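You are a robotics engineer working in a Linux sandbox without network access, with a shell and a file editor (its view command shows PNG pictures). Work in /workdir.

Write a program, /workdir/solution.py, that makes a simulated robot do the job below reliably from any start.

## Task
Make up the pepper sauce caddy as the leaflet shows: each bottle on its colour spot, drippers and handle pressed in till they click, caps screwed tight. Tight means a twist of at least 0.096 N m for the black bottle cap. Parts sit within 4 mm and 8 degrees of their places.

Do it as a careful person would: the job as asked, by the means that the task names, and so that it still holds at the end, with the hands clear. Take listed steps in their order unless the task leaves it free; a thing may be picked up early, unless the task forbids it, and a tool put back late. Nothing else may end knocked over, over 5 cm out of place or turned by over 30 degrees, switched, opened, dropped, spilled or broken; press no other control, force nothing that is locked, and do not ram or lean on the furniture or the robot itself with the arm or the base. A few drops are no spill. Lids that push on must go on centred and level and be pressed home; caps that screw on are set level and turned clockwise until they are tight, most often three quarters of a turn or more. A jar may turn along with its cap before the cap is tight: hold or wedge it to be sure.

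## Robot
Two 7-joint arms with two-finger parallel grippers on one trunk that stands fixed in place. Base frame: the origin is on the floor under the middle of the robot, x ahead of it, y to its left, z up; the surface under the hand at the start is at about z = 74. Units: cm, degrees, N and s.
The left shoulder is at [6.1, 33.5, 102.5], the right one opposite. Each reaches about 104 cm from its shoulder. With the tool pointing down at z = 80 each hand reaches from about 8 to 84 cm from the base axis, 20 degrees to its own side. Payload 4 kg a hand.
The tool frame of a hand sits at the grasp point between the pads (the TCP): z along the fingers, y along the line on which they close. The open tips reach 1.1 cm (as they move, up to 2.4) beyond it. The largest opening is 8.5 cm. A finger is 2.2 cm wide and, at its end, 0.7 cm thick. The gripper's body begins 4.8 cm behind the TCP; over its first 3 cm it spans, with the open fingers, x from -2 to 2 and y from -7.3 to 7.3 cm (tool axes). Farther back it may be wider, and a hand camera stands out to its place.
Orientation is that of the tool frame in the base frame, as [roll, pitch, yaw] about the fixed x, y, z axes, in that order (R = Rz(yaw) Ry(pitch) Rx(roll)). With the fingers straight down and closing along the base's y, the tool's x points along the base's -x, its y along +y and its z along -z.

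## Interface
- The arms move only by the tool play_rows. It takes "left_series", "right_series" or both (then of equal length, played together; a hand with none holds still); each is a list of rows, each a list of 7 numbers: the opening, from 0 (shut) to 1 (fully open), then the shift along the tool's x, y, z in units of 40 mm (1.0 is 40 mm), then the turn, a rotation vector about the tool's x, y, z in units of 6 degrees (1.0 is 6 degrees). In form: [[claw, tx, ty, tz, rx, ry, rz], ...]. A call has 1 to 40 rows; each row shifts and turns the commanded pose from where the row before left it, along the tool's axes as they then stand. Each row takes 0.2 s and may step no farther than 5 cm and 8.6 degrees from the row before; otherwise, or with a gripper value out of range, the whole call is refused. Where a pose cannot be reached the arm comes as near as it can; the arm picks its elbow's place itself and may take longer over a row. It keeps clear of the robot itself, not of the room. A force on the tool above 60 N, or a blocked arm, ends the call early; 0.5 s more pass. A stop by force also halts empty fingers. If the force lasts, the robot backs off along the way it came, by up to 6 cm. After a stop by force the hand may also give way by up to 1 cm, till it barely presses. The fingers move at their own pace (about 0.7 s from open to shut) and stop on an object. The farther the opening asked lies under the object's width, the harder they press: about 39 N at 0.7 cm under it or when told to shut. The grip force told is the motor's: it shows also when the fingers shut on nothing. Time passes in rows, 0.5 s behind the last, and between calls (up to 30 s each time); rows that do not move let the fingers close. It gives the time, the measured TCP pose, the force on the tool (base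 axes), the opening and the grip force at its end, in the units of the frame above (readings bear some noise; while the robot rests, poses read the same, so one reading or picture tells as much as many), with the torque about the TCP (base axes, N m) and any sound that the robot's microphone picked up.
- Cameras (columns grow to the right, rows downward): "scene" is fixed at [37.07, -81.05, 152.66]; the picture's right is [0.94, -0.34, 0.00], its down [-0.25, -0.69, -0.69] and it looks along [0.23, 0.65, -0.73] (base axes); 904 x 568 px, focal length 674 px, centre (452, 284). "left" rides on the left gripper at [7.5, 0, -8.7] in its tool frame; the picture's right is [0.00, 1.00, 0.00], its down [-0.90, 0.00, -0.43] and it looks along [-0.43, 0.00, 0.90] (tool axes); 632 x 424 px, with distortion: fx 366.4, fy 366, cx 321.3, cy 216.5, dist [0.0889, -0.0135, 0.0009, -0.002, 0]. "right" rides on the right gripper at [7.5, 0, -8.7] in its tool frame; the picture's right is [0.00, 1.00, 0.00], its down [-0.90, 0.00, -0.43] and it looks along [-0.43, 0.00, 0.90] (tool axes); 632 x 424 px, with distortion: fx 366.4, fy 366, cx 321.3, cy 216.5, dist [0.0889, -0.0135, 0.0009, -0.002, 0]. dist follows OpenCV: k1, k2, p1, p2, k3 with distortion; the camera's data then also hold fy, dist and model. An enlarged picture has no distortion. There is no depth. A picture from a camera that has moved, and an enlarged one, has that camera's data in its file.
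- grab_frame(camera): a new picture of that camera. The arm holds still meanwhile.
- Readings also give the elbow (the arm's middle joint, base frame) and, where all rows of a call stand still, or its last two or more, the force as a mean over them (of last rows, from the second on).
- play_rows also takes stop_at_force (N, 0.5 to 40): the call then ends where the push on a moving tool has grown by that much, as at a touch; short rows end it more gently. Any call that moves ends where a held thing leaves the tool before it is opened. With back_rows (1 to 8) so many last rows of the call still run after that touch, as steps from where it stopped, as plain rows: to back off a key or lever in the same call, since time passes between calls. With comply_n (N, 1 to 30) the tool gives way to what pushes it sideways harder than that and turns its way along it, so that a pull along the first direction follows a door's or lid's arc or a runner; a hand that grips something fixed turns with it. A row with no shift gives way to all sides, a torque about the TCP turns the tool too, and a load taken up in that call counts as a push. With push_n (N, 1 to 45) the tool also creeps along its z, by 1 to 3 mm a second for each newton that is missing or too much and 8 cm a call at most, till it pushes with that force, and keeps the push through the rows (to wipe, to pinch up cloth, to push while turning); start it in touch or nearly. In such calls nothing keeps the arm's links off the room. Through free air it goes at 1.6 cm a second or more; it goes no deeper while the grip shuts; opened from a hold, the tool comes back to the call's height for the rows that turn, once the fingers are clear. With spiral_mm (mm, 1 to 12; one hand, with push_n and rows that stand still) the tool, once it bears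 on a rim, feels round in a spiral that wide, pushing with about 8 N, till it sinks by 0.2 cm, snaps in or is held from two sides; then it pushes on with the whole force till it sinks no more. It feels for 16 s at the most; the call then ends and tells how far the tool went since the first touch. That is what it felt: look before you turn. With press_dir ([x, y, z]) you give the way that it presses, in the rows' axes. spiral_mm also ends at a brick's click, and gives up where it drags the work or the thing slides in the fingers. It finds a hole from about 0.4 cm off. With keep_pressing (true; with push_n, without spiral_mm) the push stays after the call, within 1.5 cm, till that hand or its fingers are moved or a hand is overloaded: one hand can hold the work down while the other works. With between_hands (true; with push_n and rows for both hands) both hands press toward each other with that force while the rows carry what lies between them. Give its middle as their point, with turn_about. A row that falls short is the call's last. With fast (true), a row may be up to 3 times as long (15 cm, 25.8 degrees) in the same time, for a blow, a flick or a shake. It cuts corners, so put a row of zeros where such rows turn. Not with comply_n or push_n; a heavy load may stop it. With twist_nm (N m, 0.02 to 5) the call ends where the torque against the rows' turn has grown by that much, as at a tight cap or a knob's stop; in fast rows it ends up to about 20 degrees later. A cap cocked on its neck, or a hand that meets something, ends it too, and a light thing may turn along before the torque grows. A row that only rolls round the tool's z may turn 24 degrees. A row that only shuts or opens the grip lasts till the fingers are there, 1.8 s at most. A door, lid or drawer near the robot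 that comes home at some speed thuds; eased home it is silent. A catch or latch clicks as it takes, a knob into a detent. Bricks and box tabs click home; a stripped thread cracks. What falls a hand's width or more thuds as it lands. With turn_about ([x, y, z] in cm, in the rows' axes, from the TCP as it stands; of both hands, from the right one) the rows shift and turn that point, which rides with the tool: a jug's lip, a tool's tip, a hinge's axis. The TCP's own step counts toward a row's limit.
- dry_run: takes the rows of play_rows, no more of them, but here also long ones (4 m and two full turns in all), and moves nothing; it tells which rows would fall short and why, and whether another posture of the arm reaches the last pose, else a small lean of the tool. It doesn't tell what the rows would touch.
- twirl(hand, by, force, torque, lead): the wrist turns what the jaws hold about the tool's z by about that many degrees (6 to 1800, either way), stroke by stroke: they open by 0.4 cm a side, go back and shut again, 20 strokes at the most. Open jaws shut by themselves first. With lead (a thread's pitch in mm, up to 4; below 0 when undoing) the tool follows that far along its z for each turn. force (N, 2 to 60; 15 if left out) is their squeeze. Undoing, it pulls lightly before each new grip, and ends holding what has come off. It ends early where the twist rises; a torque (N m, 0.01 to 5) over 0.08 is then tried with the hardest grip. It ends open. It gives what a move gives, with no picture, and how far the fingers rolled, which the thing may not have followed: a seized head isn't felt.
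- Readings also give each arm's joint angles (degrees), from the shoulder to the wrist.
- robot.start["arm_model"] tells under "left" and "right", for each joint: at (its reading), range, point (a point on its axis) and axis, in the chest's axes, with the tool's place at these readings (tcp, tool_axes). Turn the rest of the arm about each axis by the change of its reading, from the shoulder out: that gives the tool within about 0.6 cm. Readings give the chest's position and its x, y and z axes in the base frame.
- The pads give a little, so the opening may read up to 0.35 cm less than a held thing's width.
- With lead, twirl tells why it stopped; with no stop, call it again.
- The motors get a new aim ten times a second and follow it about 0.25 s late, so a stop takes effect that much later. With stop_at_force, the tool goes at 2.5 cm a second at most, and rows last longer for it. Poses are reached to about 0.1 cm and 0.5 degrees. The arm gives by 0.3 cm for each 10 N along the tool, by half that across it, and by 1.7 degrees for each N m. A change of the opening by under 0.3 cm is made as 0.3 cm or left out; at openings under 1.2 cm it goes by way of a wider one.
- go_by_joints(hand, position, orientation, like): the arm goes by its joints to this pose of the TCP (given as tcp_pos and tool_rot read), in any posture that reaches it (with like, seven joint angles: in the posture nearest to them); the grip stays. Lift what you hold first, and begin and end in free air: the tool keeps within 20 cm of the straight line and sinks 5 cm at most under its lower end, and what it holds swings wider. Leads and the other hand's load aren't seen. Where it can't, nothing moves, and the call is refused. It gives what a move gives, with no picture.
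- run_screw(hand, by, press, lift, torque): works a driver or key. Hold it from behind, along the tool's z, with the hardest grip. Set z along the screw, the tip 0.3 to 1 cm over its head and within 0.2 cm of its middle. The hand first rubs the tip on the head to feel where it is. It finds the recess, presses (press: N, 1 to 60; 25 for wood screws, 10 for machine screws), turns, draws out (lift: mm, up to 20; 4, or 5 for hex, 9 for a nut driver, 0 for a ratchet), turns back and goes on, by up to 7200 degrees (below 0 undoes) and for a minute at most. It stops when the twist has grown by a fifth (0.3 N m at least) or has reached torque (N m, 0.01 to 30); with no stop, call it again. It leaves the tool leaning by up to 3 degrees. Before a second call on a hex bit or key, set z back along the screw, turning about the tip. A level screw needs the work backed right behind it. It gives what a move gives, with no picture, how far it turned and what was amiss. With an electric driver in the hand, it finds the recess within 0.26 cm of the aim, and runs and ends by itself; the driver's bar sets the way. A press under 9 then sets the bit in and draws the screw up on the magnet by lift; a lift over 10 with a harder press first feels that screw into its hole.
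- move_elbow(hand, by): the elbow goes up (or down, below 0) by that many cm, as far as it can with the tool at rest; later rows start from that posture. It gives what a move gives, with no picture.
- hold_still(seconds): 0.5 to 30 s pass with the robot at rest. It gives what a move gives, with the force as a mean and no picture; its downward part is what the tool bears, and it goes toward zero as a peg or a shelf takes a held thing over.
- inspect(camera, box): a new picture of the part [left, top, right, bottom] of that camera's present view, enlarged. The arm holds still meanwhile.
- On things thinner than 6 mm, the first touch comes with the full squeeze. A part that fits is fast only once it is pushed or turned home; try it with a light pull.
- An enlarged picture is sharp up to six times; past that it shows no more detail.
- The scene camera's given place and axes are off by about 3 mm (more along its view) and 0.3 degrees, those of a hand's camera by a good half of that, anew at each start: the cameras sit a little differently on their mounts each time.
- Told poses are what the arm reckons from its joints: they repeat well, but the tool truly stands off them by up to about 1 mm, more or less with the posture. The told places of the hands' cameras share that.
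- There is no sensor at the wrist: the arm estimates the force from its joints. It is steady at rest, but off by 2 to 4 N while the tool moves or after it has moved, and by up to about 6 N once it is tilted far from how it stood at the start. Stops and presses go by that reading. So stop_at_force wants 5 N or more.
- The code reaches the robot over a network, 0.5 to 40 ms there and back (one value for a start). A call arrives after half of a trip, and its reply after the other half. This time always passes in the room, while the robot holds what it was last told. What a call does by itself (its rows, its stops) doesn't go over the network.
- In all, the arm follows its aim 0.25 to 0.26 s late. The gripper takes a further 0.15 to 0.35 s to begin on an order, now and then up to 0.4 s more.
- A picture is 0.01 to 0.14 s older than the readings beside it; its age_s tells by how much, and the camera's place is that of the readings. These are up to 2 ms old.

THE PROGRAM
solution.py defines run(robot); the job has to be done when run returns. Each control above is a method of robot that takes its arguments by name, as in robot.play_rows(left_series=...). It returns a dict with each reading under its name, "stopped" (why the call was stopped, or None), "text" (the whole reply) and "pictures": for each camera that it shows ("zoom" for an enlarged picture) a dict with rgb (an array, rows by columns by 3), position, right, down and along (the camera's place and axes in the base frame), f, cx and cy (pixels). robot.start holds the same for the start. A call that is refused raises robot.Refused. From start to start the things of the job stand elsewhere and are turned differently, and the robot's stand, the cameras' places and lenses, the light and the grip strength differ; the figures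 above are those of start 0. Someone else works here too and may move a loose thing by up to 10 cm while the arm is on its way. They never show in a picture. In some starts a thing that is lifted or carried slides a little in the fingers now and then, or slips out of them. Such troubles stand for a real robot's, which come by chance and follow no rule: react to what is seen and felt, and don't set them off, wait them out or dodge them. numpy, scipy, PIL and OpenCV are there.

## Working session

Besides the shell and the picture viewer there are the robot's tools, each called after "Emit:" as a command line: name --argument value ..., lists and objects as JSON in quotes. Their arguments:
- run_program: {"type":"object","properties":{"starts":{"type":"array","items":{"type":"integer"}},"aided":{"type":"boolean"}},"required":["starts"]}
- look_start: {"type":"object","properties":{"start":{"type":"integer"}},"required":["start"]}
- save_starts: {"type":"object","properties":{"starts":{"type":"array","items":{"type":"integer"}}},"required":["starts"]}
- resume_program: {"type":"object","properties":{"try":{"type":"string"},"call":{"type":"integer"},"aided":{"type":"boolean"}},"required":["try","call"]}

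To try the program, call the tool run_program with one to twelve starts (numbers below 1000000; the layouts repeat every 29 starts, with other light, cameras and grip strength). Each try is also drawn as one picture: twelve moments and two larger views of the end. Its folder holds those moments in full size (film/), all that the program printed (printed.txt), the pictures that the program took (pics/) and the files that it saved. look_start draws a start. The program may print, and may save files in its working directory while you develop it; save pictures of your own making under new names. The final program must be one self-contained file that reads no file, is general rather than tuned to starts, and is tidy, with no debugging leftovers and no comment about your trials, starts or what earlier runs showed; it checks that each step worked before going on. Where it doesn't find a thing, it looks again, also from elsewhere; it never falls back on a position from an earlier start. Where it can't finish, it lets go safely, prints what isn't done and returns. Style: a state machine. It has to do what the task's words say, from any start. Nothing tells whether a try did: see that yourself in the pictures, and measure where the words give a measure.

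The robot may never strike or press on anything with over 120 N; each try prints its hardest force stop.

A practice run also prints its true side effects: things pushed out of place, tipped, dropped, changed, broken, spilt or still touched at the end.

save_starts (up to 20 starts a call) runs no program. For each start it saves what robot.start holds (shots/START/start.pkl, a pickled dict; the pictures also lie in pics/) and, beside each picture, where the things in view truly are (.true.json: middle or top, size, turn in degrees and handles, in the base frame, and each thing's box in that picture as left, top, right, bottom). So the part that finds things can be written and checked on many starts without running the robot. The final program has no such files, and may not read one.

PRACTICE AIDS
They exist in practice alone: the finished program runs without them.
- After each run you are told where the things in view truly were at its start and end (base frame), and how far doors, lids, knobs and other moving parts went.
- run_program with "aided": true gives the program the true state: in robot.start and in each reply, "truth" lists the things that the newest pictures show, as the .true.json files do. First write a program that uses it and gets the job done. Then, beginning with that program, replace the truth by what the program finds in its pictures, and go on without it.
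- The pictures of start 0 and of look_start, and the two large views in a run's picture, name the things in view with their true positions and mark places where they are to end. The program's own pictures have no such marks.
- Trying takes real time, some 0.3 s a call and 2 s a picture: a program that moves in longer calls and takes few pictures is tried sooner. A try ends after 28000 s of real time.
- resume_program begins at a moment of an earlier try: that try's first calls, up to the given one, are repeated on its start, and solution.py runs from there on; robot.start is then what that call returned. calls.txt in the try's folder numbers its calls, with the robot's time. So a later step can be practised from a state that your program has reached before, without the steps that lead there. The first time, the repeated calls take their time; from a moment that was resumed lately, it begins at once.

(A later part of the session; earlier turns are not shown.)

Emit:
run_program --starts '[145,146,147,148,152,153,154,155,156,157,158,159]' --aided true

```text
start 145: the program ran to its end; ended at 950 s after 494 calls; force stops 0; side effects: none; picture: runs/025_start145/film.png
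truly, at the start (base frame, cm): gift caddy middle [51.1, -21.5, 76.6], turned -168.0 degrees; long pale divider middle [73.3, 18.0, 76.6], turned -86.0 degrees; short dark divider middle [77.8, 18.3, 76.6], turned -86.0 degrees; red sauce bottle middle [52.6, 28.5, 79.6], turned -19.0 degrees; yellow sauce bottle middle [60.7, 28.6, 79.6], turned 17.0 degrees; green sauce bottle middle [58.2, 16.8, 79.6], turned -74.0 degrees; brown sauce bottle middle [63.6, -2.3, 79.6], turned 6.0 degrees; white dripper middle [79.2, -44.6, 75.0], turned 40.0 degrees; black bottle cap middle [74.2, -26.8, 75.6], turned 90.0 degrees; white dripper middle [65.8, -20.3, 75.0], turned -119.0 degrees; black bottle cap middle [58.2, -40.7, 75.6], turned 31.0 degrees; white dripper middle [76.8, -21.2, 75.0], turned -129.0 degrees; black bottle cap middle [58.8, -47.2, 75.6], turned -39.0 degrees; white dripper middle [59.1, -35.4, 75.0], turned -75.0 degrees; black bottle cap middle [71.0, -12.3, 75.6], turned 70.0 degrees; caddy handle middle [82.3, 18.6, 82.3], turned -86.0 degrees
truly, at the end (base frame, cm): gift caddy middle [42.5, -10.1, 76.6], turned 150.0 degrees; long pale divider middle [42.5, -10.1, 77.0], turned 150.0 degrees; short dark divider middle [42.5, -10.1, 77.0], turned -120.0 degrees; red sauce bottle middle [46.1, -9.1, 80.4], turned -122.0 degrees; yellow sauce bottle middle [41.6, -6.5, 80.4], turned -32.0 degrees; green sauce bottle middle [43.5, -13.7, 80.4], turned -122.0 degrees; brown sauce bottle middle [38.9, -11.1, 80.4], turned -32.0 degrees; black bottle cap middle [46.1, -9.1, 86.0], turned 103.0 degrees; black bottle cap middle [38.9, -11.1, 86.0], turned 43.0 degrees; black bottle cap middle [41.6, -6.5, 86.0], turned 9.0 degrees; black bottle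 cap middle [43.5, -13.7, 86.0], turned 57.0 degrees; caddy handle middle [42.5, -10.1, 82.8], turned 149.0 degrees; dripper rack middle [65.0, -37.0, 74.6], turned -90.0 degrees
Trouble: the caddy is not where it was

start 146: the program ran to its end; ended at 746 s after 415 calls; force stops 0; side effects: none; picture: runs/025_start146/film.png
truly, at the start (base frame, cm): gift caddy middle [53.3, -12.7, 76.6], turned 180.0 degrees; long pale divider middle [63.3, 13.5, 76.6], turned -89.0 degrees; short dark divider middle [67.8, 13.6, 76.6], turned -89.0 degrees; red sauce bottle middle [54.7, 35.0, 79.6], turned -77.0 degrees; yellow sauce bottle middle [80.3, 8.3, 79.6], turned -142.0 degrees; green sauce bottle middle [78.3, 0.8, 79.6], turned -85.0 degrees; brown sauce bottle middle [53.6, 5.6, 79.6], turned -116.0 degrees; white dripper middle [60.2, -52.0, 75.0], turned 72.0 degrees; black bottle cap middle [77.3, -18.3, 75.6], turned 11.0 degrees; white dripper middle [72.2, -17.0, 75.0], turned 42.0 degrees; black bottle cap middle [54.7, -27.3, 75.6], turned 143.0 degrees; white dripper middle [84.7, -42.4, 75.0], turned -61.0 degrees; black bottle cap middle [67.5, -3.0, 75.6], turned 103.0 degrees; white dripper middle [72.0, -51.5, 75.0], turned -124.0 degrees; black bottle cap middle [78.4, -27.6, 75.6], turned 154.0 degrees; caddy handle middle [72.3, 13.7, 82.3], turned -89.0 degrees
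truly, at the end (base frame, cm): gift caddy middle [46.1, -5.9, 76.6], turned 180.0 degrees; long pale divider middle [46.1, -6.0, 77.0], turned 180.0 degrees; short dark divider middle [46.1, -6.0, 77.0], turned -90.0 degrees; red sauce bottle middle [48.9, -3.3, 80.4], turned -91.0 degrees; yellow sauce bottle middle [43.4, -3.2, 80.4], turned 90.0 degrees; green sauce bottle middle [48.7, -8.6, 80.4], turned 179.0 degrees; brown sauce bottle middle [43.2, -8.5, 80.4], turned -90.0 degrees; white dripper middle [54.1, -55.6, 75.1], turned 145.0 degrees; black bottle cap middle [77.3, -18.3, 75.6], turned 11.0 degrees; white dripper middle [43.2, -8.5, 86.2], turned 57.0 degrees; black bottle cap middle [54.7, -27.3, 75.6], turned 143.0 degrees; white dripper middle [43.4, -3.2, 86.2], turned -62.0 degrees; black bottle cap middle [67.5, -3.0, 75.6], turned 103.0 degrees; white dripper middle [48.7, -8.6, 86.2], turned -80.0 degrees; black bottle cap middle [78.4, -27.6, 75.6], turned 154.0 degrees; caddy handle middle [72.2, 13.7, 82.3], turned -89.0 degrees
Trouble: the dripper slipped out of the fingers
Trouble: the dripper is not where it was
Trouble: the dripper is not where it was
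Trouble: the dripper is not where it was
Trouble: the dripper is not where it was
Trouble: the dripper is not where it was
Trouble: the dripper is not where it was
Trouble: the dripper is not where it was
Trouble: no clear grip on the dripper
Not done: dripper of the red bottle
Not done: cap of the brown bottle
Not done: cap of the green bottle
Not done: cap of the yellow bottle
Not done: cap of the red bottle
Not done: handle

start 147: the program ran to its end; ended at 958 s after 508 calls; force stops 0; side effects: none; picture: runs/025_start147/film.png
truly, at the start (base frame, cm): gift caddy middle [64.3, -8.7, 76.6], turned 179.0 degrees; long pale divider middle [63.3, 26.6, 76.6], turned -96.0 degrees; short dark divider middle [67.8, 26.2, 76.6], turned -96.0 degrees; red sauce bottle middle [69.5, 9.0, 79.6], turned -96.0 degrees; yellow sauce bottle middle [44.7, 8.3, 79.6], turned 136.0 degrees; green sauce bottle middle [54.7, 7.7, 79.6], turned 13.0 degrees; brown sauce bottle middle [55.7, 44.5, 79.6], turned -106.0 degrees; white dripper middle [69.9, 2.7, 75.0], turned 97.0 degrees; black bottle cap middle [58.3, -41.5, 75.6], turned -154.0 degrees; white dripper middle [38.4, -39.2, 75.0], turned 157.0 degrees; black bottle cap middle [52.6, 0.9, 75.6], turned -80.0 degrees; white dripper middle [77.0, -44.6, 75.0], turned 66.0 degrees; black bottle cap middle [54.0, -27.9, 75.6], turned -65.0 degrees; white dripper middle [51.9, -18.8, 75.0], turned -136.0 degrees; black bottle cap middle [46.5, -20.6, 75.6], turned 157.0 degrees; caddy handle middle [72.3, 25.7, 82.3], turned -96.0 degrees
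truly, at the end (base frame, cm): gift caddy middle [43.6, -6.4, 76.6], turned 134.0 degrees; long pale divider middle [43.5, -6.4, 77.0], turned -46.0 degrees; short dark divider middle [43.5, -6.3, 77.0], turned -136.0 degrees; red sauce bottle middle [47.3, -6.5, 80.4], turned -137.0 degrees; yellow sauce bottle middle [43.7, -2.6, 80.4], turned 134.0 degrees; green sauce bottle middle [43.5, -10.1, 80.4], turned -47.0 degrees; brown sauce bottle middle [39.9, -6.4, 80.4], turned -137.0 degrees; black bottle cap middle [47.3, -6.5, 86.0], turned -129.0 degrees; black bottle cap middle [39.9, -6.4, 86.0], turned -97.0 degrees; black bottle cap middle [43.5, -10.1, 86.0], turned -46.0 degrees; black bottle cap middle [43.7, -2.6, 86.0], turned 178.0 degrees; caddy handle middle [43.6, -6.4, 82.8], turned -46.0 degrees
Trouble: the short divider has swung in the fingers
Trouble: the caddy is not where it was

start 148: the program ran to its end; ended at 920 s after 461 calls; force stops 0; side effects: none; picture: runs/025_start148/film.png
truly, at the start (base frame, cm): gift caddy middle [64.2, -2.0, 76.6], turned -115.0 degrees; long pale divider middle [56.7, 20.6, 76.6], turned -57.0 degrees; short dark divider middle [60.5, 23.0, 76.6], turned -57.0 degrees; red sauce bottle middle [39.9, 5.1, 79.6], turned 14.0 degrees; yellow sauce bottle middle [59.4, 44.5, 79.6], turned 40.0 degrees; green sauce bottle middle [52.2, -17.6, 79.6], turned 74.0 degrees; brown sauce bottle middle [31.2, 26.4, 79.6], turned -105.0 degrees; white dripper middle [59.9, -18.6, 75.0], turned 122.0 degrees; black bottle cap middle [46.2, -43.1, 75.6], turned 126.0 degrees; white dripper middle [51.5, -8.4, 75.0], turned -159.0 degrees; black bottle cap middle [72.2, -25.3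, 75.6], turned -165.0 degrees; white dripper middle [73.5, -37.5, 75.0], turned 4.0 degrees; black bottle cap middle [74.3, -32.7, 75.6], turned -177.0 degrees; black bottle cap middle [58.5, -50.7, 75.6], turned 93.0 degrees; caddy handle middle [64.2, 25.5, 82.3], turned -57.0 degrees; divider rack middle [60.5, 23.0, 75.2], turned -57.0 degrees
truly, at the end (base frame, cm): gift caddy middle [54.0, 1.6, 76.6], turned 158.0 degrees; long pale divider middle [54.0, 1.6, 77.0], turned -22.0 degrees; short dark divider middle [53.9, 1.6, 77.0], turned -112.0 degrees; red sauce bottle middle [57.5, 3.1, 80.4], turned -23.0 degrees; yellow sauce bottle middle [52.5, 5.0, 80.4], turned -23.0 degrees; green sauce bottle middle [55.5, -1.7, 80.4], turned 68.0 degrees; brown sauce bottle middle [50.6, 0.1, 80.4], turned -113.0 degrees; black bottle cap middle [52.5, 5.0, 86.0], turned 159.0 degrees; black bottle cap middle [50.6, 0.1, 86.0], turned -158.0 degrees; black bottle cap middle [57.5, 3.1, 86.0], turned -99.0 degrees; black bottle cap middle [55.5, -1.7, 86.0], turned 126.0 degrees; caddy handle middle [54.0, 1.6, 82.8], turned -21.0 degrees
Trouble: the cap is not where it was

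start 152: the program ran to its end; ended at 996 s after 514 calls; force stops 0; side effects: none; picture: runs/025_start152/film.png
truly, at the start (base frame, cm): gift caddy middle [48.1, 5.1, 76.6], turned -55.0 degrees; long pale divider middle [53.9, 29.6, 76.6], turned -99.0 degrees; short dark divider middle [58.3, 28.9, 76.6], turned -99.0 degrees; red sauce bottle middle [76.4, 11.2, 79.6], turned -98.0 degrees; yellow sauce bottle middle [81.3, 23.3, 79.6], turned 150.0 degrees; green sauce bottle middle [43.3, 21.4, 79.6], turned 6.0 degrees; brown sauce bottle middle [69.5, -8.5, 79.6], turned -72.0 degrees; white dripper middle [39.4, -33.5, 75.0], turned -119.0 degrees; black bottle cap middle [41.8, -9.7, 75.6], turned -105.0 degrees; white dripper middle [67.5, -23.9, 75.0], turned -117.0 degrees; black bottle cap middle [73.0, -15.8, 75.6], turned 79.0 degrees; white dripper middle [38.1, -26.4, 75.0], turned -46.0 degrees; black bottle cap middle [62.5, 0.6, 75.6], turned 27.0 degrees; white dripper middle [44.1, -37.5, 75.0], turned 167.0 degrees; black bottle cap middle [70.4, -1.8, 75.6], turned -161.0 degrees; caddy handle middle [62.8, 28.3, 82.3], turned -99.0 degrees
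truly, at the end (base frame, cm): gift caddy middle [48.4, 5.2, 76.6], turned -69.0 degrees; long pale divider middle [48.4, 5.2, 77.0], turned 111.0 degrees; short dark divider middle [48.4, 5.1, 77.0], turned -159.0 degrees; red sauce bottle middle [45.0, 6.7, 80.4], turned -70.0 degrees; yellow sauce bottle middle [46.9, 1.8, 80.4], turned 109.0 degrees; green sauce bottle middle [49.8, 8.7, 80.4], turned -70.0 degrees; brown sauce bottle middle [51.7, 3.6, 80.4], turned -70.0 degrees; black bottle cap middle [49.8, 8.7, 86.0], turned -80.0 degrees; black bottle cap middle [46.9, 1.8, 86.0], turned 105.0 degrees; black bottle cap middle [51.7, 3.6, 86.0], turned 33.0 degrees; black bottle cap middle [45.0, 6.7, 86.0], turned 172.0 degrees; caddy handle middle [48.4, 5.2, 82.8], turned 111.0 degrees
Trouble: the short divider does not go in
Trouble: the fingers closed to 1.3 cm on the dripper
Trouble: the caddy is not where it was

start 153: the program ran to its end; ended at 964 s after 486 calls; force stops 0; side effects: none; picture: runs/025_start153/film.png
truly, at the start (base frame, cm): gift caddy middle [65.7, -4.5, 76.6], turned -42.0 degrees; long pale divider middle [67.1, 22.1, 76.6], turned -86.0 degrees; short dark divider middle [71.6, 22.5, 76.6], turned -86.0 degrees; red sauce bottle middle [55.7, 37.2, 79.6], turned 97.0 degrees; yellow sauce bottle middle [41.7, 24.5, 79.6], turned 87.0 degrees; green sauce bottle middle [49.5, 6.9, 79.6], turned 161.0 degrees; brown sauce bottle middle [44.1, -2.8, 79.6], turned -78.0 degrees; white dripper middle [43.7, -43.1, 75.0], turned 115.0 degrees; black bottle cap middle [41.3, -22.0, 75.6], turned -106.0 degrees; white dripper middle [66.9, -18.7, 75.0], turned 166.0 degrees; black bottle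 cap middle [49.5, -9.8, 75.6], turned 176.0 degrees; white dripper middle [65.9, -32.8, 75.0], turned -136.0 degrees; black bottle cap middle [70.1, -37.6, 75.6], turned 94.0 degrees; white dripper middle [73.4, -20.1, 75.0], turned 67.0 degrees; black bottle cap middle [57.3, -18.8, 75.6], turned 87.0 degrees; caddy handle middle [76.1, 22.8, 82.3], turned -86.0 degrees
truly, at the end (base frame, cm): gift caddy middle [36.5, 12.0, 76.6], turned -63.0 degrees; long pale divider middle [36.6, 12.0, 77.0], turned -63.0 degrees; short dark divider middle [36.6, 11.9, 77.0], turned -153.0 degrees; red sauce bottle middle [32.9, 13.0, 80.4], turned 26.0 degrees; yellow sauce bottle middle [35.4, 8.4, 80.4], turned 26.0 degrees; green sauce bottle middle [37.6, 15.7, 80.4], turned 116.0 degrees; brown sauce bottle middle [40.2, 10.8, 80.4], turned -64.0 degrees; white dripper middle [32.9, 13.0, 86.2], turned 136.0 degrees; black bottle cap middle [32.9, 13.0, 86.0], turned -125.0 degrees; black bottle cap middle [40.2, 10.8, 86.0], turned 173.0 degrees; black bottle cap middle [35.4, 8.4, 86.0], turned 118.0 degrees; black bottle cap middle [37.6, 15.7, 86.0], turned 111.0 degrees; caddy handle middle [36.5, 12.0, 82.8], turned 117.0 degrees
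Trouble: the dripper is not where it was
Trouble: the caddy is not where it was

start 154: the program ran to its end; ended at 944 s after 478 calls; force stops 0; side effects: none; picture: runs/025_start154/film.png
truly, at the start (base frame, cm): gift caddy middle [46.1, 17.2, 76.6], turned 79.0 degrees; long pale divider middle [63.3, 12.0, 76.6], turned -53.0 degrees; short dark divider middle [66.9, 14.8, 76.6], turned -53.0 degrees; red sauce bottle middle [55.4, 31.0, 79.6], turned 159.0 degrees; yellow sauce bottle middle [82.9, 20.4, 79.6], turned -153.0 degrees; green sauce bottle middle [83.6, 3.6, 79.6], turned -72.0 degrees; brown sauce bottle middle [44.9, 44.2, 79.6], turned 101.0 degrees; white dripper middle [76.0, -8.5, 75.0], turned -74.0 degrees; black bottle cap middle [73.1, -14.9, 75.6], turned -92.0 degrees; white dripper middle [68.4, -3.7, 75.0], turned -45.0 degrees; black bottle cap middle [79.8, -16.3, 75.6], turned 99.0 degrees; white dripper middle [75.6, -29.6, 75.0], turned 33.0 degrees; black bottle cap middle [57.9, -38.8, 75.6], turned 4.0 degrees; white dripper middle [70.1, -42.2, 75.0], turned 163.0 degrees; black bottle cap middle [56.5, -8.9, 75.6], turned 35.0 degrees; caddy handle middle [70.4, 17.5, 82.3], turned -53.0 degrees
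truly, at the end (base frame, cm): gift caddy middle [41.8, 10.1, 76.6], turned 55.0 degrees; long pale divider middle [41.8, 10.2, 77.0], turned -125.0 degrees; short dark divider middle [41.9, 10.2, 77.0], turned -35.0 degrees; red sauce bottle middle [42.4, 6.5, 80.4], turned 144.0 degrees; yellow sauce bottle middle [45.6, 10.8, 80.4], turned -127.0 degrees; green sauce bottle middle [38.3, 9.6, 80.4], turned -36.0 degrees; brown sauce bottle middle [41.2, 13.7, 80.4], turned 55.0 degrees; black bottle cap middle [45.6, 10.8, 86.0], turned -80.0 degrees; black bottle cap middle [42.4, 6.5, 86.0], turned 132.0 degrees; black bottle cap middle [38.3, 9.6, 86.0], turned 60.0 degrees; black bottle cap middle [41.2, 13.7, 86.0], turned 60.0 degrees; caddy handle middle [41.8, 10.1, 82.8], turned 55.0 degrees
Trouble: the fingers closed to 2.2 cm on the cap

start 155: the program ran to its end; ended at 911 s after 466 calls; force stops 0; side effects: none; picture: runs/025_start155/film.png
truly, at the start (base frame, cm): gift caddy middle [44.9, 9.4, 76.6], turned -57.0 degrees; long pale divider middle [73.8, 21.2, 76.6], turned -91.0 degrees; short dark divider middle [78.3, 21.1, 76.6], turned -91.0 degrees; red sauce bottle middle [75.8, 36.4, 79.6], turned 165.0 degrees; yellow sauce bottle middle [53.1, 44.1, 79.6], turned 138.0 degrees; green sauce bottle middle [38.9, 41.4, 79.6], turned -163.0 degrees; brown sauce bottle middle [61.2, 29.8, 79.6], turned -1.0 degrees; white dripper middle [51.8, -28.7, 75.0], turned -180.0 degrees; black bottle cap middle [51.4, -20.4, 75.6], turned 37.0 degrees; white dripper middle [72.1, -26.9, 75.0], turned -2.0 degrees; black bottle cap middle [46.0, -6.9, 75.6], turned -77.0 degrees; white dripper middle [67.3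, 13.9, 75.0], turned 137.0 degrees; black bottle cap middle [41.2, -13.0, 75.6], turned 64.0 degrees; white dripper middle [59.1, -3.8, 75.0], turned -120.0 degrees; black bottle cap middle [69.9, -19.3, 75.6], turned 79.0 degrees; caddy handle middle [82.8, 20.9, 82.3], turned -91.0 degrees
truly, at the end (base frame, cm): gift caddy middle [44.8, 9.0, 76.6], turned -68.0 degrees; long pale divider middle [44.8, 9.0, 77.0], turned 112.0 degrees; short dark divider middle [44.8, 8.9, 77.0], turned -158.0 degrees; red sauce bottle middle [41.4, 10.3, 80.4], turned 111.0 degrees; yellow sauce bottle middle [43.4, 5.6, 80.4], turned 112.0 degrees; green sauce bottle middle [46.2, 12.5, 80.4], turned 111.0 degrees; brown sauce bottle middle [48.3, 7.6, 80.4], turned -67.0 degrees; black bottle cap middle [46.2, 12.5, 86.0], turned 59.0 degrees; black bottle cap middle [48.3, 7.6, 86.0], turned -69.0 degrees; white dripper middle [46.2, 12.5, 86.2], turned 113.0 degrees; black bottle cap middle [41.4, 10.3, 86.0], turned 76.0 degrees; black bottle cap middle [43.4, 5.6, 86.0], turned 104.0 degrees; caddy handle middle [44.8, 9.0, 82.8], turned 113.0 degrees
Trouble: the short divider does not go in

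start 156: the program ran to its end; ended at 870 s after 444 calls; force stops 0; side effects: none; picture: runs/025_start156/film.png
truly, at the start (base frame, cm): gift caddy middle [52.5, -4.4, 76.6], turned -16.0 degrees; long pale divider middle [62.7, 25.6, 76.6], turned -105.0 degrees; short dark divider middle [67.1, 24.4, 76.6], turned -105.0 degrees; red sauce bottle middle [51.0, 34.0, 79.6], turned 44.0 degrees; yellow sauce bottle middle [45.9, 27.3, 79.6], turned -177.0 degrees; green sauce bottle middle [39.2, 14.6, 79.6], turned 132.0 degrees; brown sauce bottle middle [81.8, 27.4, 79.6], turned 74.0 degrees; white dripper middle [50.0, 8.3, 75.0], turned 166.0 degrees; black bottle cap middle [67.7, -25.9, 75.6], turned -45.0 degrees; white dripper middle [67.7, -9.1, 75.0], turned -72.0 degrees; black bottle cap middle [29.9, -35.0, 75.6], turned 174.0 degrees; white dripper middle [67.8, -43.1, 75.0], turned 77.0 degrees; black bottle cap middle [69.4, -31.1, 75.6], turned -6.0 degrees; white dripper middle [47.1, -17.6, 75.0], turned 148.0 degrees; black bottle cap middle [44.2, -35.7, 75.6], turned 22.0 degrees; caddy handle middle [71.4, 23.2, 82.3], turned -105.0 degrees
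truly, at the end (base frame, cm): gift caddy middle [52.2, -4.5, 76.6], turned -30.0 degrees; long pale divider middle [52.2, -4.5, 77.0], turned 150.0 degrees; short dark divider middle [52.2, -4.6, 77.0], turned -120.0 degrees; red sauce bottle middle [48.6, -5.6, 80.4], turned -31.0 degrees; yellow sauce bottle middle [53.2, -8.2, 80.4], turned 150.0 degrees; green sauce bottle middle [51.1, -0.9, 80.4], turned 149.0 degrees; brown sauce bottle middle [55.9, -3.5, 80.4], turned 60.0 degrees; white dripper middle [55.9, -3.5, 86.2], turned 154.0 degrees; black bottle cap middle [55.9, -3.5, 86.0], turned -45.0 degrees; black bottle cap middle [48.6, -5.6, 86.0], turned -75.0 degrees; black bottle cap middle [51.1, -0.9, 86.0], turned 3.0 degrees; black bottle cap middle [53.2, -8.2, 86.0], turned 49.0 degrees; caddy handle middle [52.2, -4.5, 82.8], turned 150.0 degrees

start 157: the program ran to its end; ended at 902 s after 441 calls; force stops 0; side effects: none; picture: runs/025_start157/film.png
truly, at the start (base frame, cm): gift caddy middle [48.6, -7.2, 76.6], turned -132.0 degrees; long pale divider middle [60.6, 17.9, 76.6], turned -94.0 degrees; short dark divider middle [65.1, 17.7, 76.6], turned -94.0 degrees; red sauce bottle middle [80.3, 23.2, 79.6], turned -151.0 degrees; yellow sauce bottle middle [38.9, 40.7, 79.6], turned 104.0 degrees; green sauce bottle middle [70.0, 35.2, 79.6], turned -7.0 degrees; brown sauce bottle middle [56.5, 41.9, 79.6], turned 34.0 degrees; white dripper middle [52.6, 6.9, 75.0], turned -6.0 degrees; black bottle cap middle [52.2, -51.5, 75.6], turned 162.0 degrees; white dripper middle [54.3, -28.9, 75.0], turned -4.0 degrees; black bottle cap middle [68.2, -10.2, 75.6], turned -172.0 degrees; white dripper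 middle [71.4, -19.8, 75.0], turned 169.0 degrees; black bottle cap middle [70.2, -42.2, 75.6], turned 39.0 degrees; white dripper middle [69.2, -15.0, 75.0], turned -70.0 degrees; black bottle cap middle [44.5, -23.2, 75.6], turned -95.0 degrees; caddy handle middle [69.6, 17.4, 82.3], turned -94.0 degrees
truly, at the end (base frame, cm): gift caddy middle [48.7, -7.2, 76.6], turned -134.0 degrees; long pale divider middle [48.8, -7.3, 77.0], turned -134.0 degrees; short dark divider middle [48.7, -7.3, 77.0], turned 136.0 degrees; red sauce bottle middle [48.6, -3.5, 80.4], turned 135.0 degrees; yellow sauce bottle middle [45.0, -7.3, 80.4], turned 46.0 degrees; green sauce bottle middle [52.4, -7.1, 80.4], turned -45.0 degrees; brown sauce bottle middle [48.8, -10.9, 80.4], turned -45.0 degrees; white dripper middle [48.8, -10.9, 86.2], turned -20.0 degrees; black bottle cap middle [48.6, -3.5, 86.0], turned -153.0 degrees; black bottle cap middle [48.8, -10.9, 86.0], turned -161.0 degrees; black bottle cap middle [52.4, -7.1, 86.0], turned 71.0 degrees; black bottle cap middle [45.0, -7.3, 86.0], turned -79.0 degrees; caddy handle middle [48.7, -7.2, 82.8], turned -134.0 degrees

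start 158: the program ran to its end; ended at 892 s after 455 calls; force stops 0; side effects: none; picture: runs/025_start158/film.png
truly, at the start (base frame, cm): gift caddy middle [51.3, 6.6, 76.6], turned 123.0 degrees; long pale divider middle [59.9, 36.3, 76.6], turned -114.0 degrees; short dark divider middle [64.0, 34.5, 76.6], turned -114.0 degrees; red sauce bottle middle [75.7, 11.5, 79.6], turned 141.0 degrees; yellow sauce bottle middle [73.5, 49.9, 79.6], turned -13.0 degrees; green sauce bottle middle [78.9, 3.0, 79.6], turned 133.0 degrees; brown sauce bottle middle [44.4, 44.1, 79.6], turned -15.0 degrees; white dripper middle [82.7, -16.5, 75.0], turned 78.0 degrees; black bottle cap middle [72.5, -11.1, 75.6], turned -64.0 degrees; white dripper middle [50.2, -7.2, 75.0], turned -39.0 degrees; black bottle cap middle [60.1, -35.3, 75.6], turned -100.0 degrees; white dripper middle [58.0, -16.3, 75.0], turned 5.0 degrees; black bottle cap middle [68.1, 4.0, 75.6], turned -66.0 degrees; white dripper middle [72.9, -24.4, 75.0], turned 27.0 degrees; black bottle cap middle [36.6, -21.8, 75.6], turned -165.0 degrees; caddy handle middle [68.2, 32.7, 82.3], turned -114.0 degrees
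truly, at the end (base frame, cm): gift caddy middle [51.5, 6.5, 76.6], turned 122.0 degrees; long pale divider middle [51.4, 6.5, 77.0], turned 122.0 degrees; short dark divider middle [51.4, 6.6, 77.0], turned -148.0 degrees; red sauce bottle middle [55.1, 5.7, 80.4], turned 121.0 degrees; yellow sauce bottle middle [52.3, 10.2, 80.4], turned -59.0 degrees; green sauce bottle middle [50.7, 2.9, 80.4], turned -149.0 degrees; brown sauce bottle middle [47.9, 7.4, 80.4], turned -59.0 degrees; black bottle cap middle [55.1, 5.7, 86.0], turned -50.0 degrees; black bottle cap middle [47.9, 7.4, 86.0], turned -69.0 degrees; black bottle cap middle [50.7, 2.9, 86.0], turned -77.0 degrees; black bottle cap middle [52.3, 10.2, 86.0], turned -134.0 degrees; caddy handle middle [51.5, 6.5, 82.8], turned 122.0 degrees

start 159: the program ran to its end; ended at 867 s after 422 calls; force stops 0; side effects: none; picture: runs/025_start159/film.png
truly, at the start (base frame, cm): gift caddy middle [43.2, 5.7, 76.6], turned 9.0 degrees; long pale divider middle [55.9, 26.5, 76.6], turned -78.0 degrees; short dark divider middle [60.3, 27.5, 76.6], turned -78.0 degrees; red sauce bottle middle [41.9, 39.4, 79.6], turned -22.0 degrees; yellow sauce bottle middle [79.0, 38.6, 79.6], turned 129.0 degrees; green sauce bottle middle [43.7, 25.4, 79.6], turned -172.0 degrees; brown sauce bottle middle [45.2, 49.5, 79.6], turned -156.0 degrees; white dripper middle [75.1, -6.9, 75.0], turned -38.0 degrees; black bottle cap middle [58.1, 3.6, 75.6], turned 101.0 degrees; white dripper middle [56.9, -9.5, 75.0], turned 20.0 degrees; black bottle cap middle [65.0, -35.7, 75.6], turned 0.0 degrees; white dripper middle [65.1, -24.4, 75.0], turned -153.0 degrees; black bottle cap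 middle [39.7, -8.8, 75.6], turned -31.0 degrees; white dripper middle [54.4, -29.8, 75.0], turned 72.0 degrees; black bottle cap middle [48.7, -10.4, 75.6], turned 20.0 degrees; caddy handle middle [64.7, 28.4, 82.3], turned -78.0 degrees
truly, at the end (base frame, cm): gift caddy middle [43.5, 5.6, 76.6], turned -4.0 degrees; long pale divider middle [43.5, 5.7, 77.0], turned 176.0 degrees; short dark divider middle [43.6, 5.6, 77.0], turned -94.0 degrees; red sauce bottle middle [40.8, 3.2, 80.4], turned -96.0 degrees; yellow sauce bottle middle [46.0, 2.7, 80.4], turned -6.0 degrees; green sauce bottle middle [41.1, 8.4, 80.4], turned 175.0 degrees; brown sauce bottle middle [46.4, 8.1, 80.4], turned 174.0 degrees; black bottle cap middle [46.4, 8.1, 86.0], turned 92.0 degrees; black bottle cap middle [40.8, 3.2, 86.0], turned 33.0 degrees; black bottle cap middle [46.0, 2.7, 86.0], turned -31.0 degrees; black bottle cap middle [41.1, 8.4, 86.0], turned 34.0 degrees; caddy handle middle [43.5, 5.6, 82.8], turned -4.0 degrees
```

```bash
cd /workdir; ls; wc -l src/*.py; grep -n "TROUBLE\|FORCED\|plan ==\|search found" runs/025_start146/log.txt | head -50
```

```text
build.py
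exp
lg.sh
mont.py
pics
pm.py
runs
shots
sm.py
solution.py
src
src_021
src_022
start0
stats.py
tmp
    93 src/a_geom.py
   239 src/b_fit.py
   194 src/c_shapes.py
   250 src/d_arm.py
   151 src/e_kinds.py
   126 src/f_find.py
   175 src/f_lost.py
   269 src/g_plan.py
   686 src/h_job.py
  2183 total
2:[26 41s] plan == caddy brought nearer: left lean 0 at [ 53.23 -12.69] -> [46. -6. 74.] up [0. 0. 1.] lean 0
9:[42 80s] plan == long divider: left lean 0 at [63.17 13.6 ]
19:[64 111s] plan == short divider: left lean 10 at [67.66 13.69]
32:[97 154s] plan == brown bottle: left lean 0 at [53.53  5.74]
40:[120 183s] plan == green bottle: left lean 24 at [78.28  0.84]
50:[145 216s] plan == yellow bottle: left lean 24 at [80.19  8.42]
58:[167 252s] plan == red bottle: left lean 0 at [54.57 35.09]
66:[190 286s] plan == dripper of the brown bottle: right lean 0 at [ 72.23 -16.99]
76:[216 327s] plan == dripper of the green bottle: right lean 0 at [ 60.23 -52.01]
80:[225 342s] TROUBLE the dripper slipped out of the fingers 
82:[239 365s] search found dripper at [ 54.03 -55.82  75.19] up [-0.17  0.03 -0.98] true white dri d[ 0.07  0.22 -0.09] tilt90
83:[239 365s] plan == dripper of the green bottle: right lean 0 at [ 71.97 -51.57]
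94:[259 403s] plan == dripper of the yellow bottle: right lean 20 at [ 84.68 -42.43]
104:[283 438s] plan == set down: right lean 35 at [ 54.09 -55.65] -> [ 54.6  -43.96  75.  ] up [-0.97  0.26  0.  ] lean 45
106:[286 446s] TROUBLE the dripper is not where it was 
108:[299 472s] search found dripper at [ 54.05 -55.68  75.2 ] up [ 0.24  0.15 -0.96] true white dri d[ 0.05  0.08 -0.1 ] tilt90
109:[299 472s] plan == set down: right lean 31 at [ 53.81 -55.53] -> [ 60.  -46.2  75. ] up [0.5  0.87 0.  ] lean 45
111:[302 486s] TROUBLE the dripper is not where it was 
113:[315 510s] search found dripper at [ 54.08 -55.7   75.23] up [-0.01 -0.17 -0.98] true white dri d[ 0.02  0.1  -0.13] tilt90
114:[315 510s] plan == set down: right lean 39 at [ 53.93 -55.62] -> [ 60.  -46.2  75. ] up [ 0.71 -0.71  0.  ] lean 45
116:[318 525s] TROUBLE the dripper is not where it was 
118:[331 549s] search found dripper at [ 54.03 -55.72  75.19] up [-0.3  -0.09 -0.95] true white dri d[ 0.07  0.12 -0.09] tilt90
119:[331 549s] plan == set down: right lean 28 at [ 53.81 -55.5 ] -> [ 60.  -46.2  75. ] up [-0.87 -0.5   0.  ] lean 45
121:[334 560s] TROUBLE the dripper is not where it was 
123:[363 617s] search found dripper at [ 54.12 -55.58  75.18] up [ 0.37  0.01 -0.93] true white dri d[-0.02 -0.02 -0.08] tilt90
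124:[363 617s] plan == set down: right lean 38 at [ 54.31 -55.27] -> [ 60.  -43.8  75. ] up [1. 0. 0.] lean 30
126:[368 635s] TROUBLE the dripper is not where it was 
128:[381 656s] search found dripper at [ 54.02 -55.74  75.16] up [ 0.15  0.19 -0.97] true white dri d[ 0.08  0.14 -0.06] tilt90
129:[381 656s] plan == set down: right lean 32 at [ 53.87 -55.55] -> [ 60.  -46.2  75. ] up [0.26 0.97 0.  ] lean 45
131:[384 672s] TROUBLE the dripper is not where it was 
133:[397 695s] search found dripper at [ 54.07 -55.68  75.23] up [ 0.03 -0.3  -0.95] true white dri d[ 0.03  0.08 -0.13] tilt90
134:[397 695s] plan == set down: right lean 30 at [ 53.82 -55.5 ] -> [ 60.  -46.2  75. ] up [ 0.5  -0.87  0.  ] lean 45
136:[400 710s] TROUBLE the dripper is not where it was 
138:[413 732s] search found dripper at [ 54.07 -55.72  75.18] up [-0.3   0.   -0.95] true white dri d[ 0.03  0.12 -0.08] tilt90
139:[413 732s] TROUBLE no clear grip on the dripper 
```

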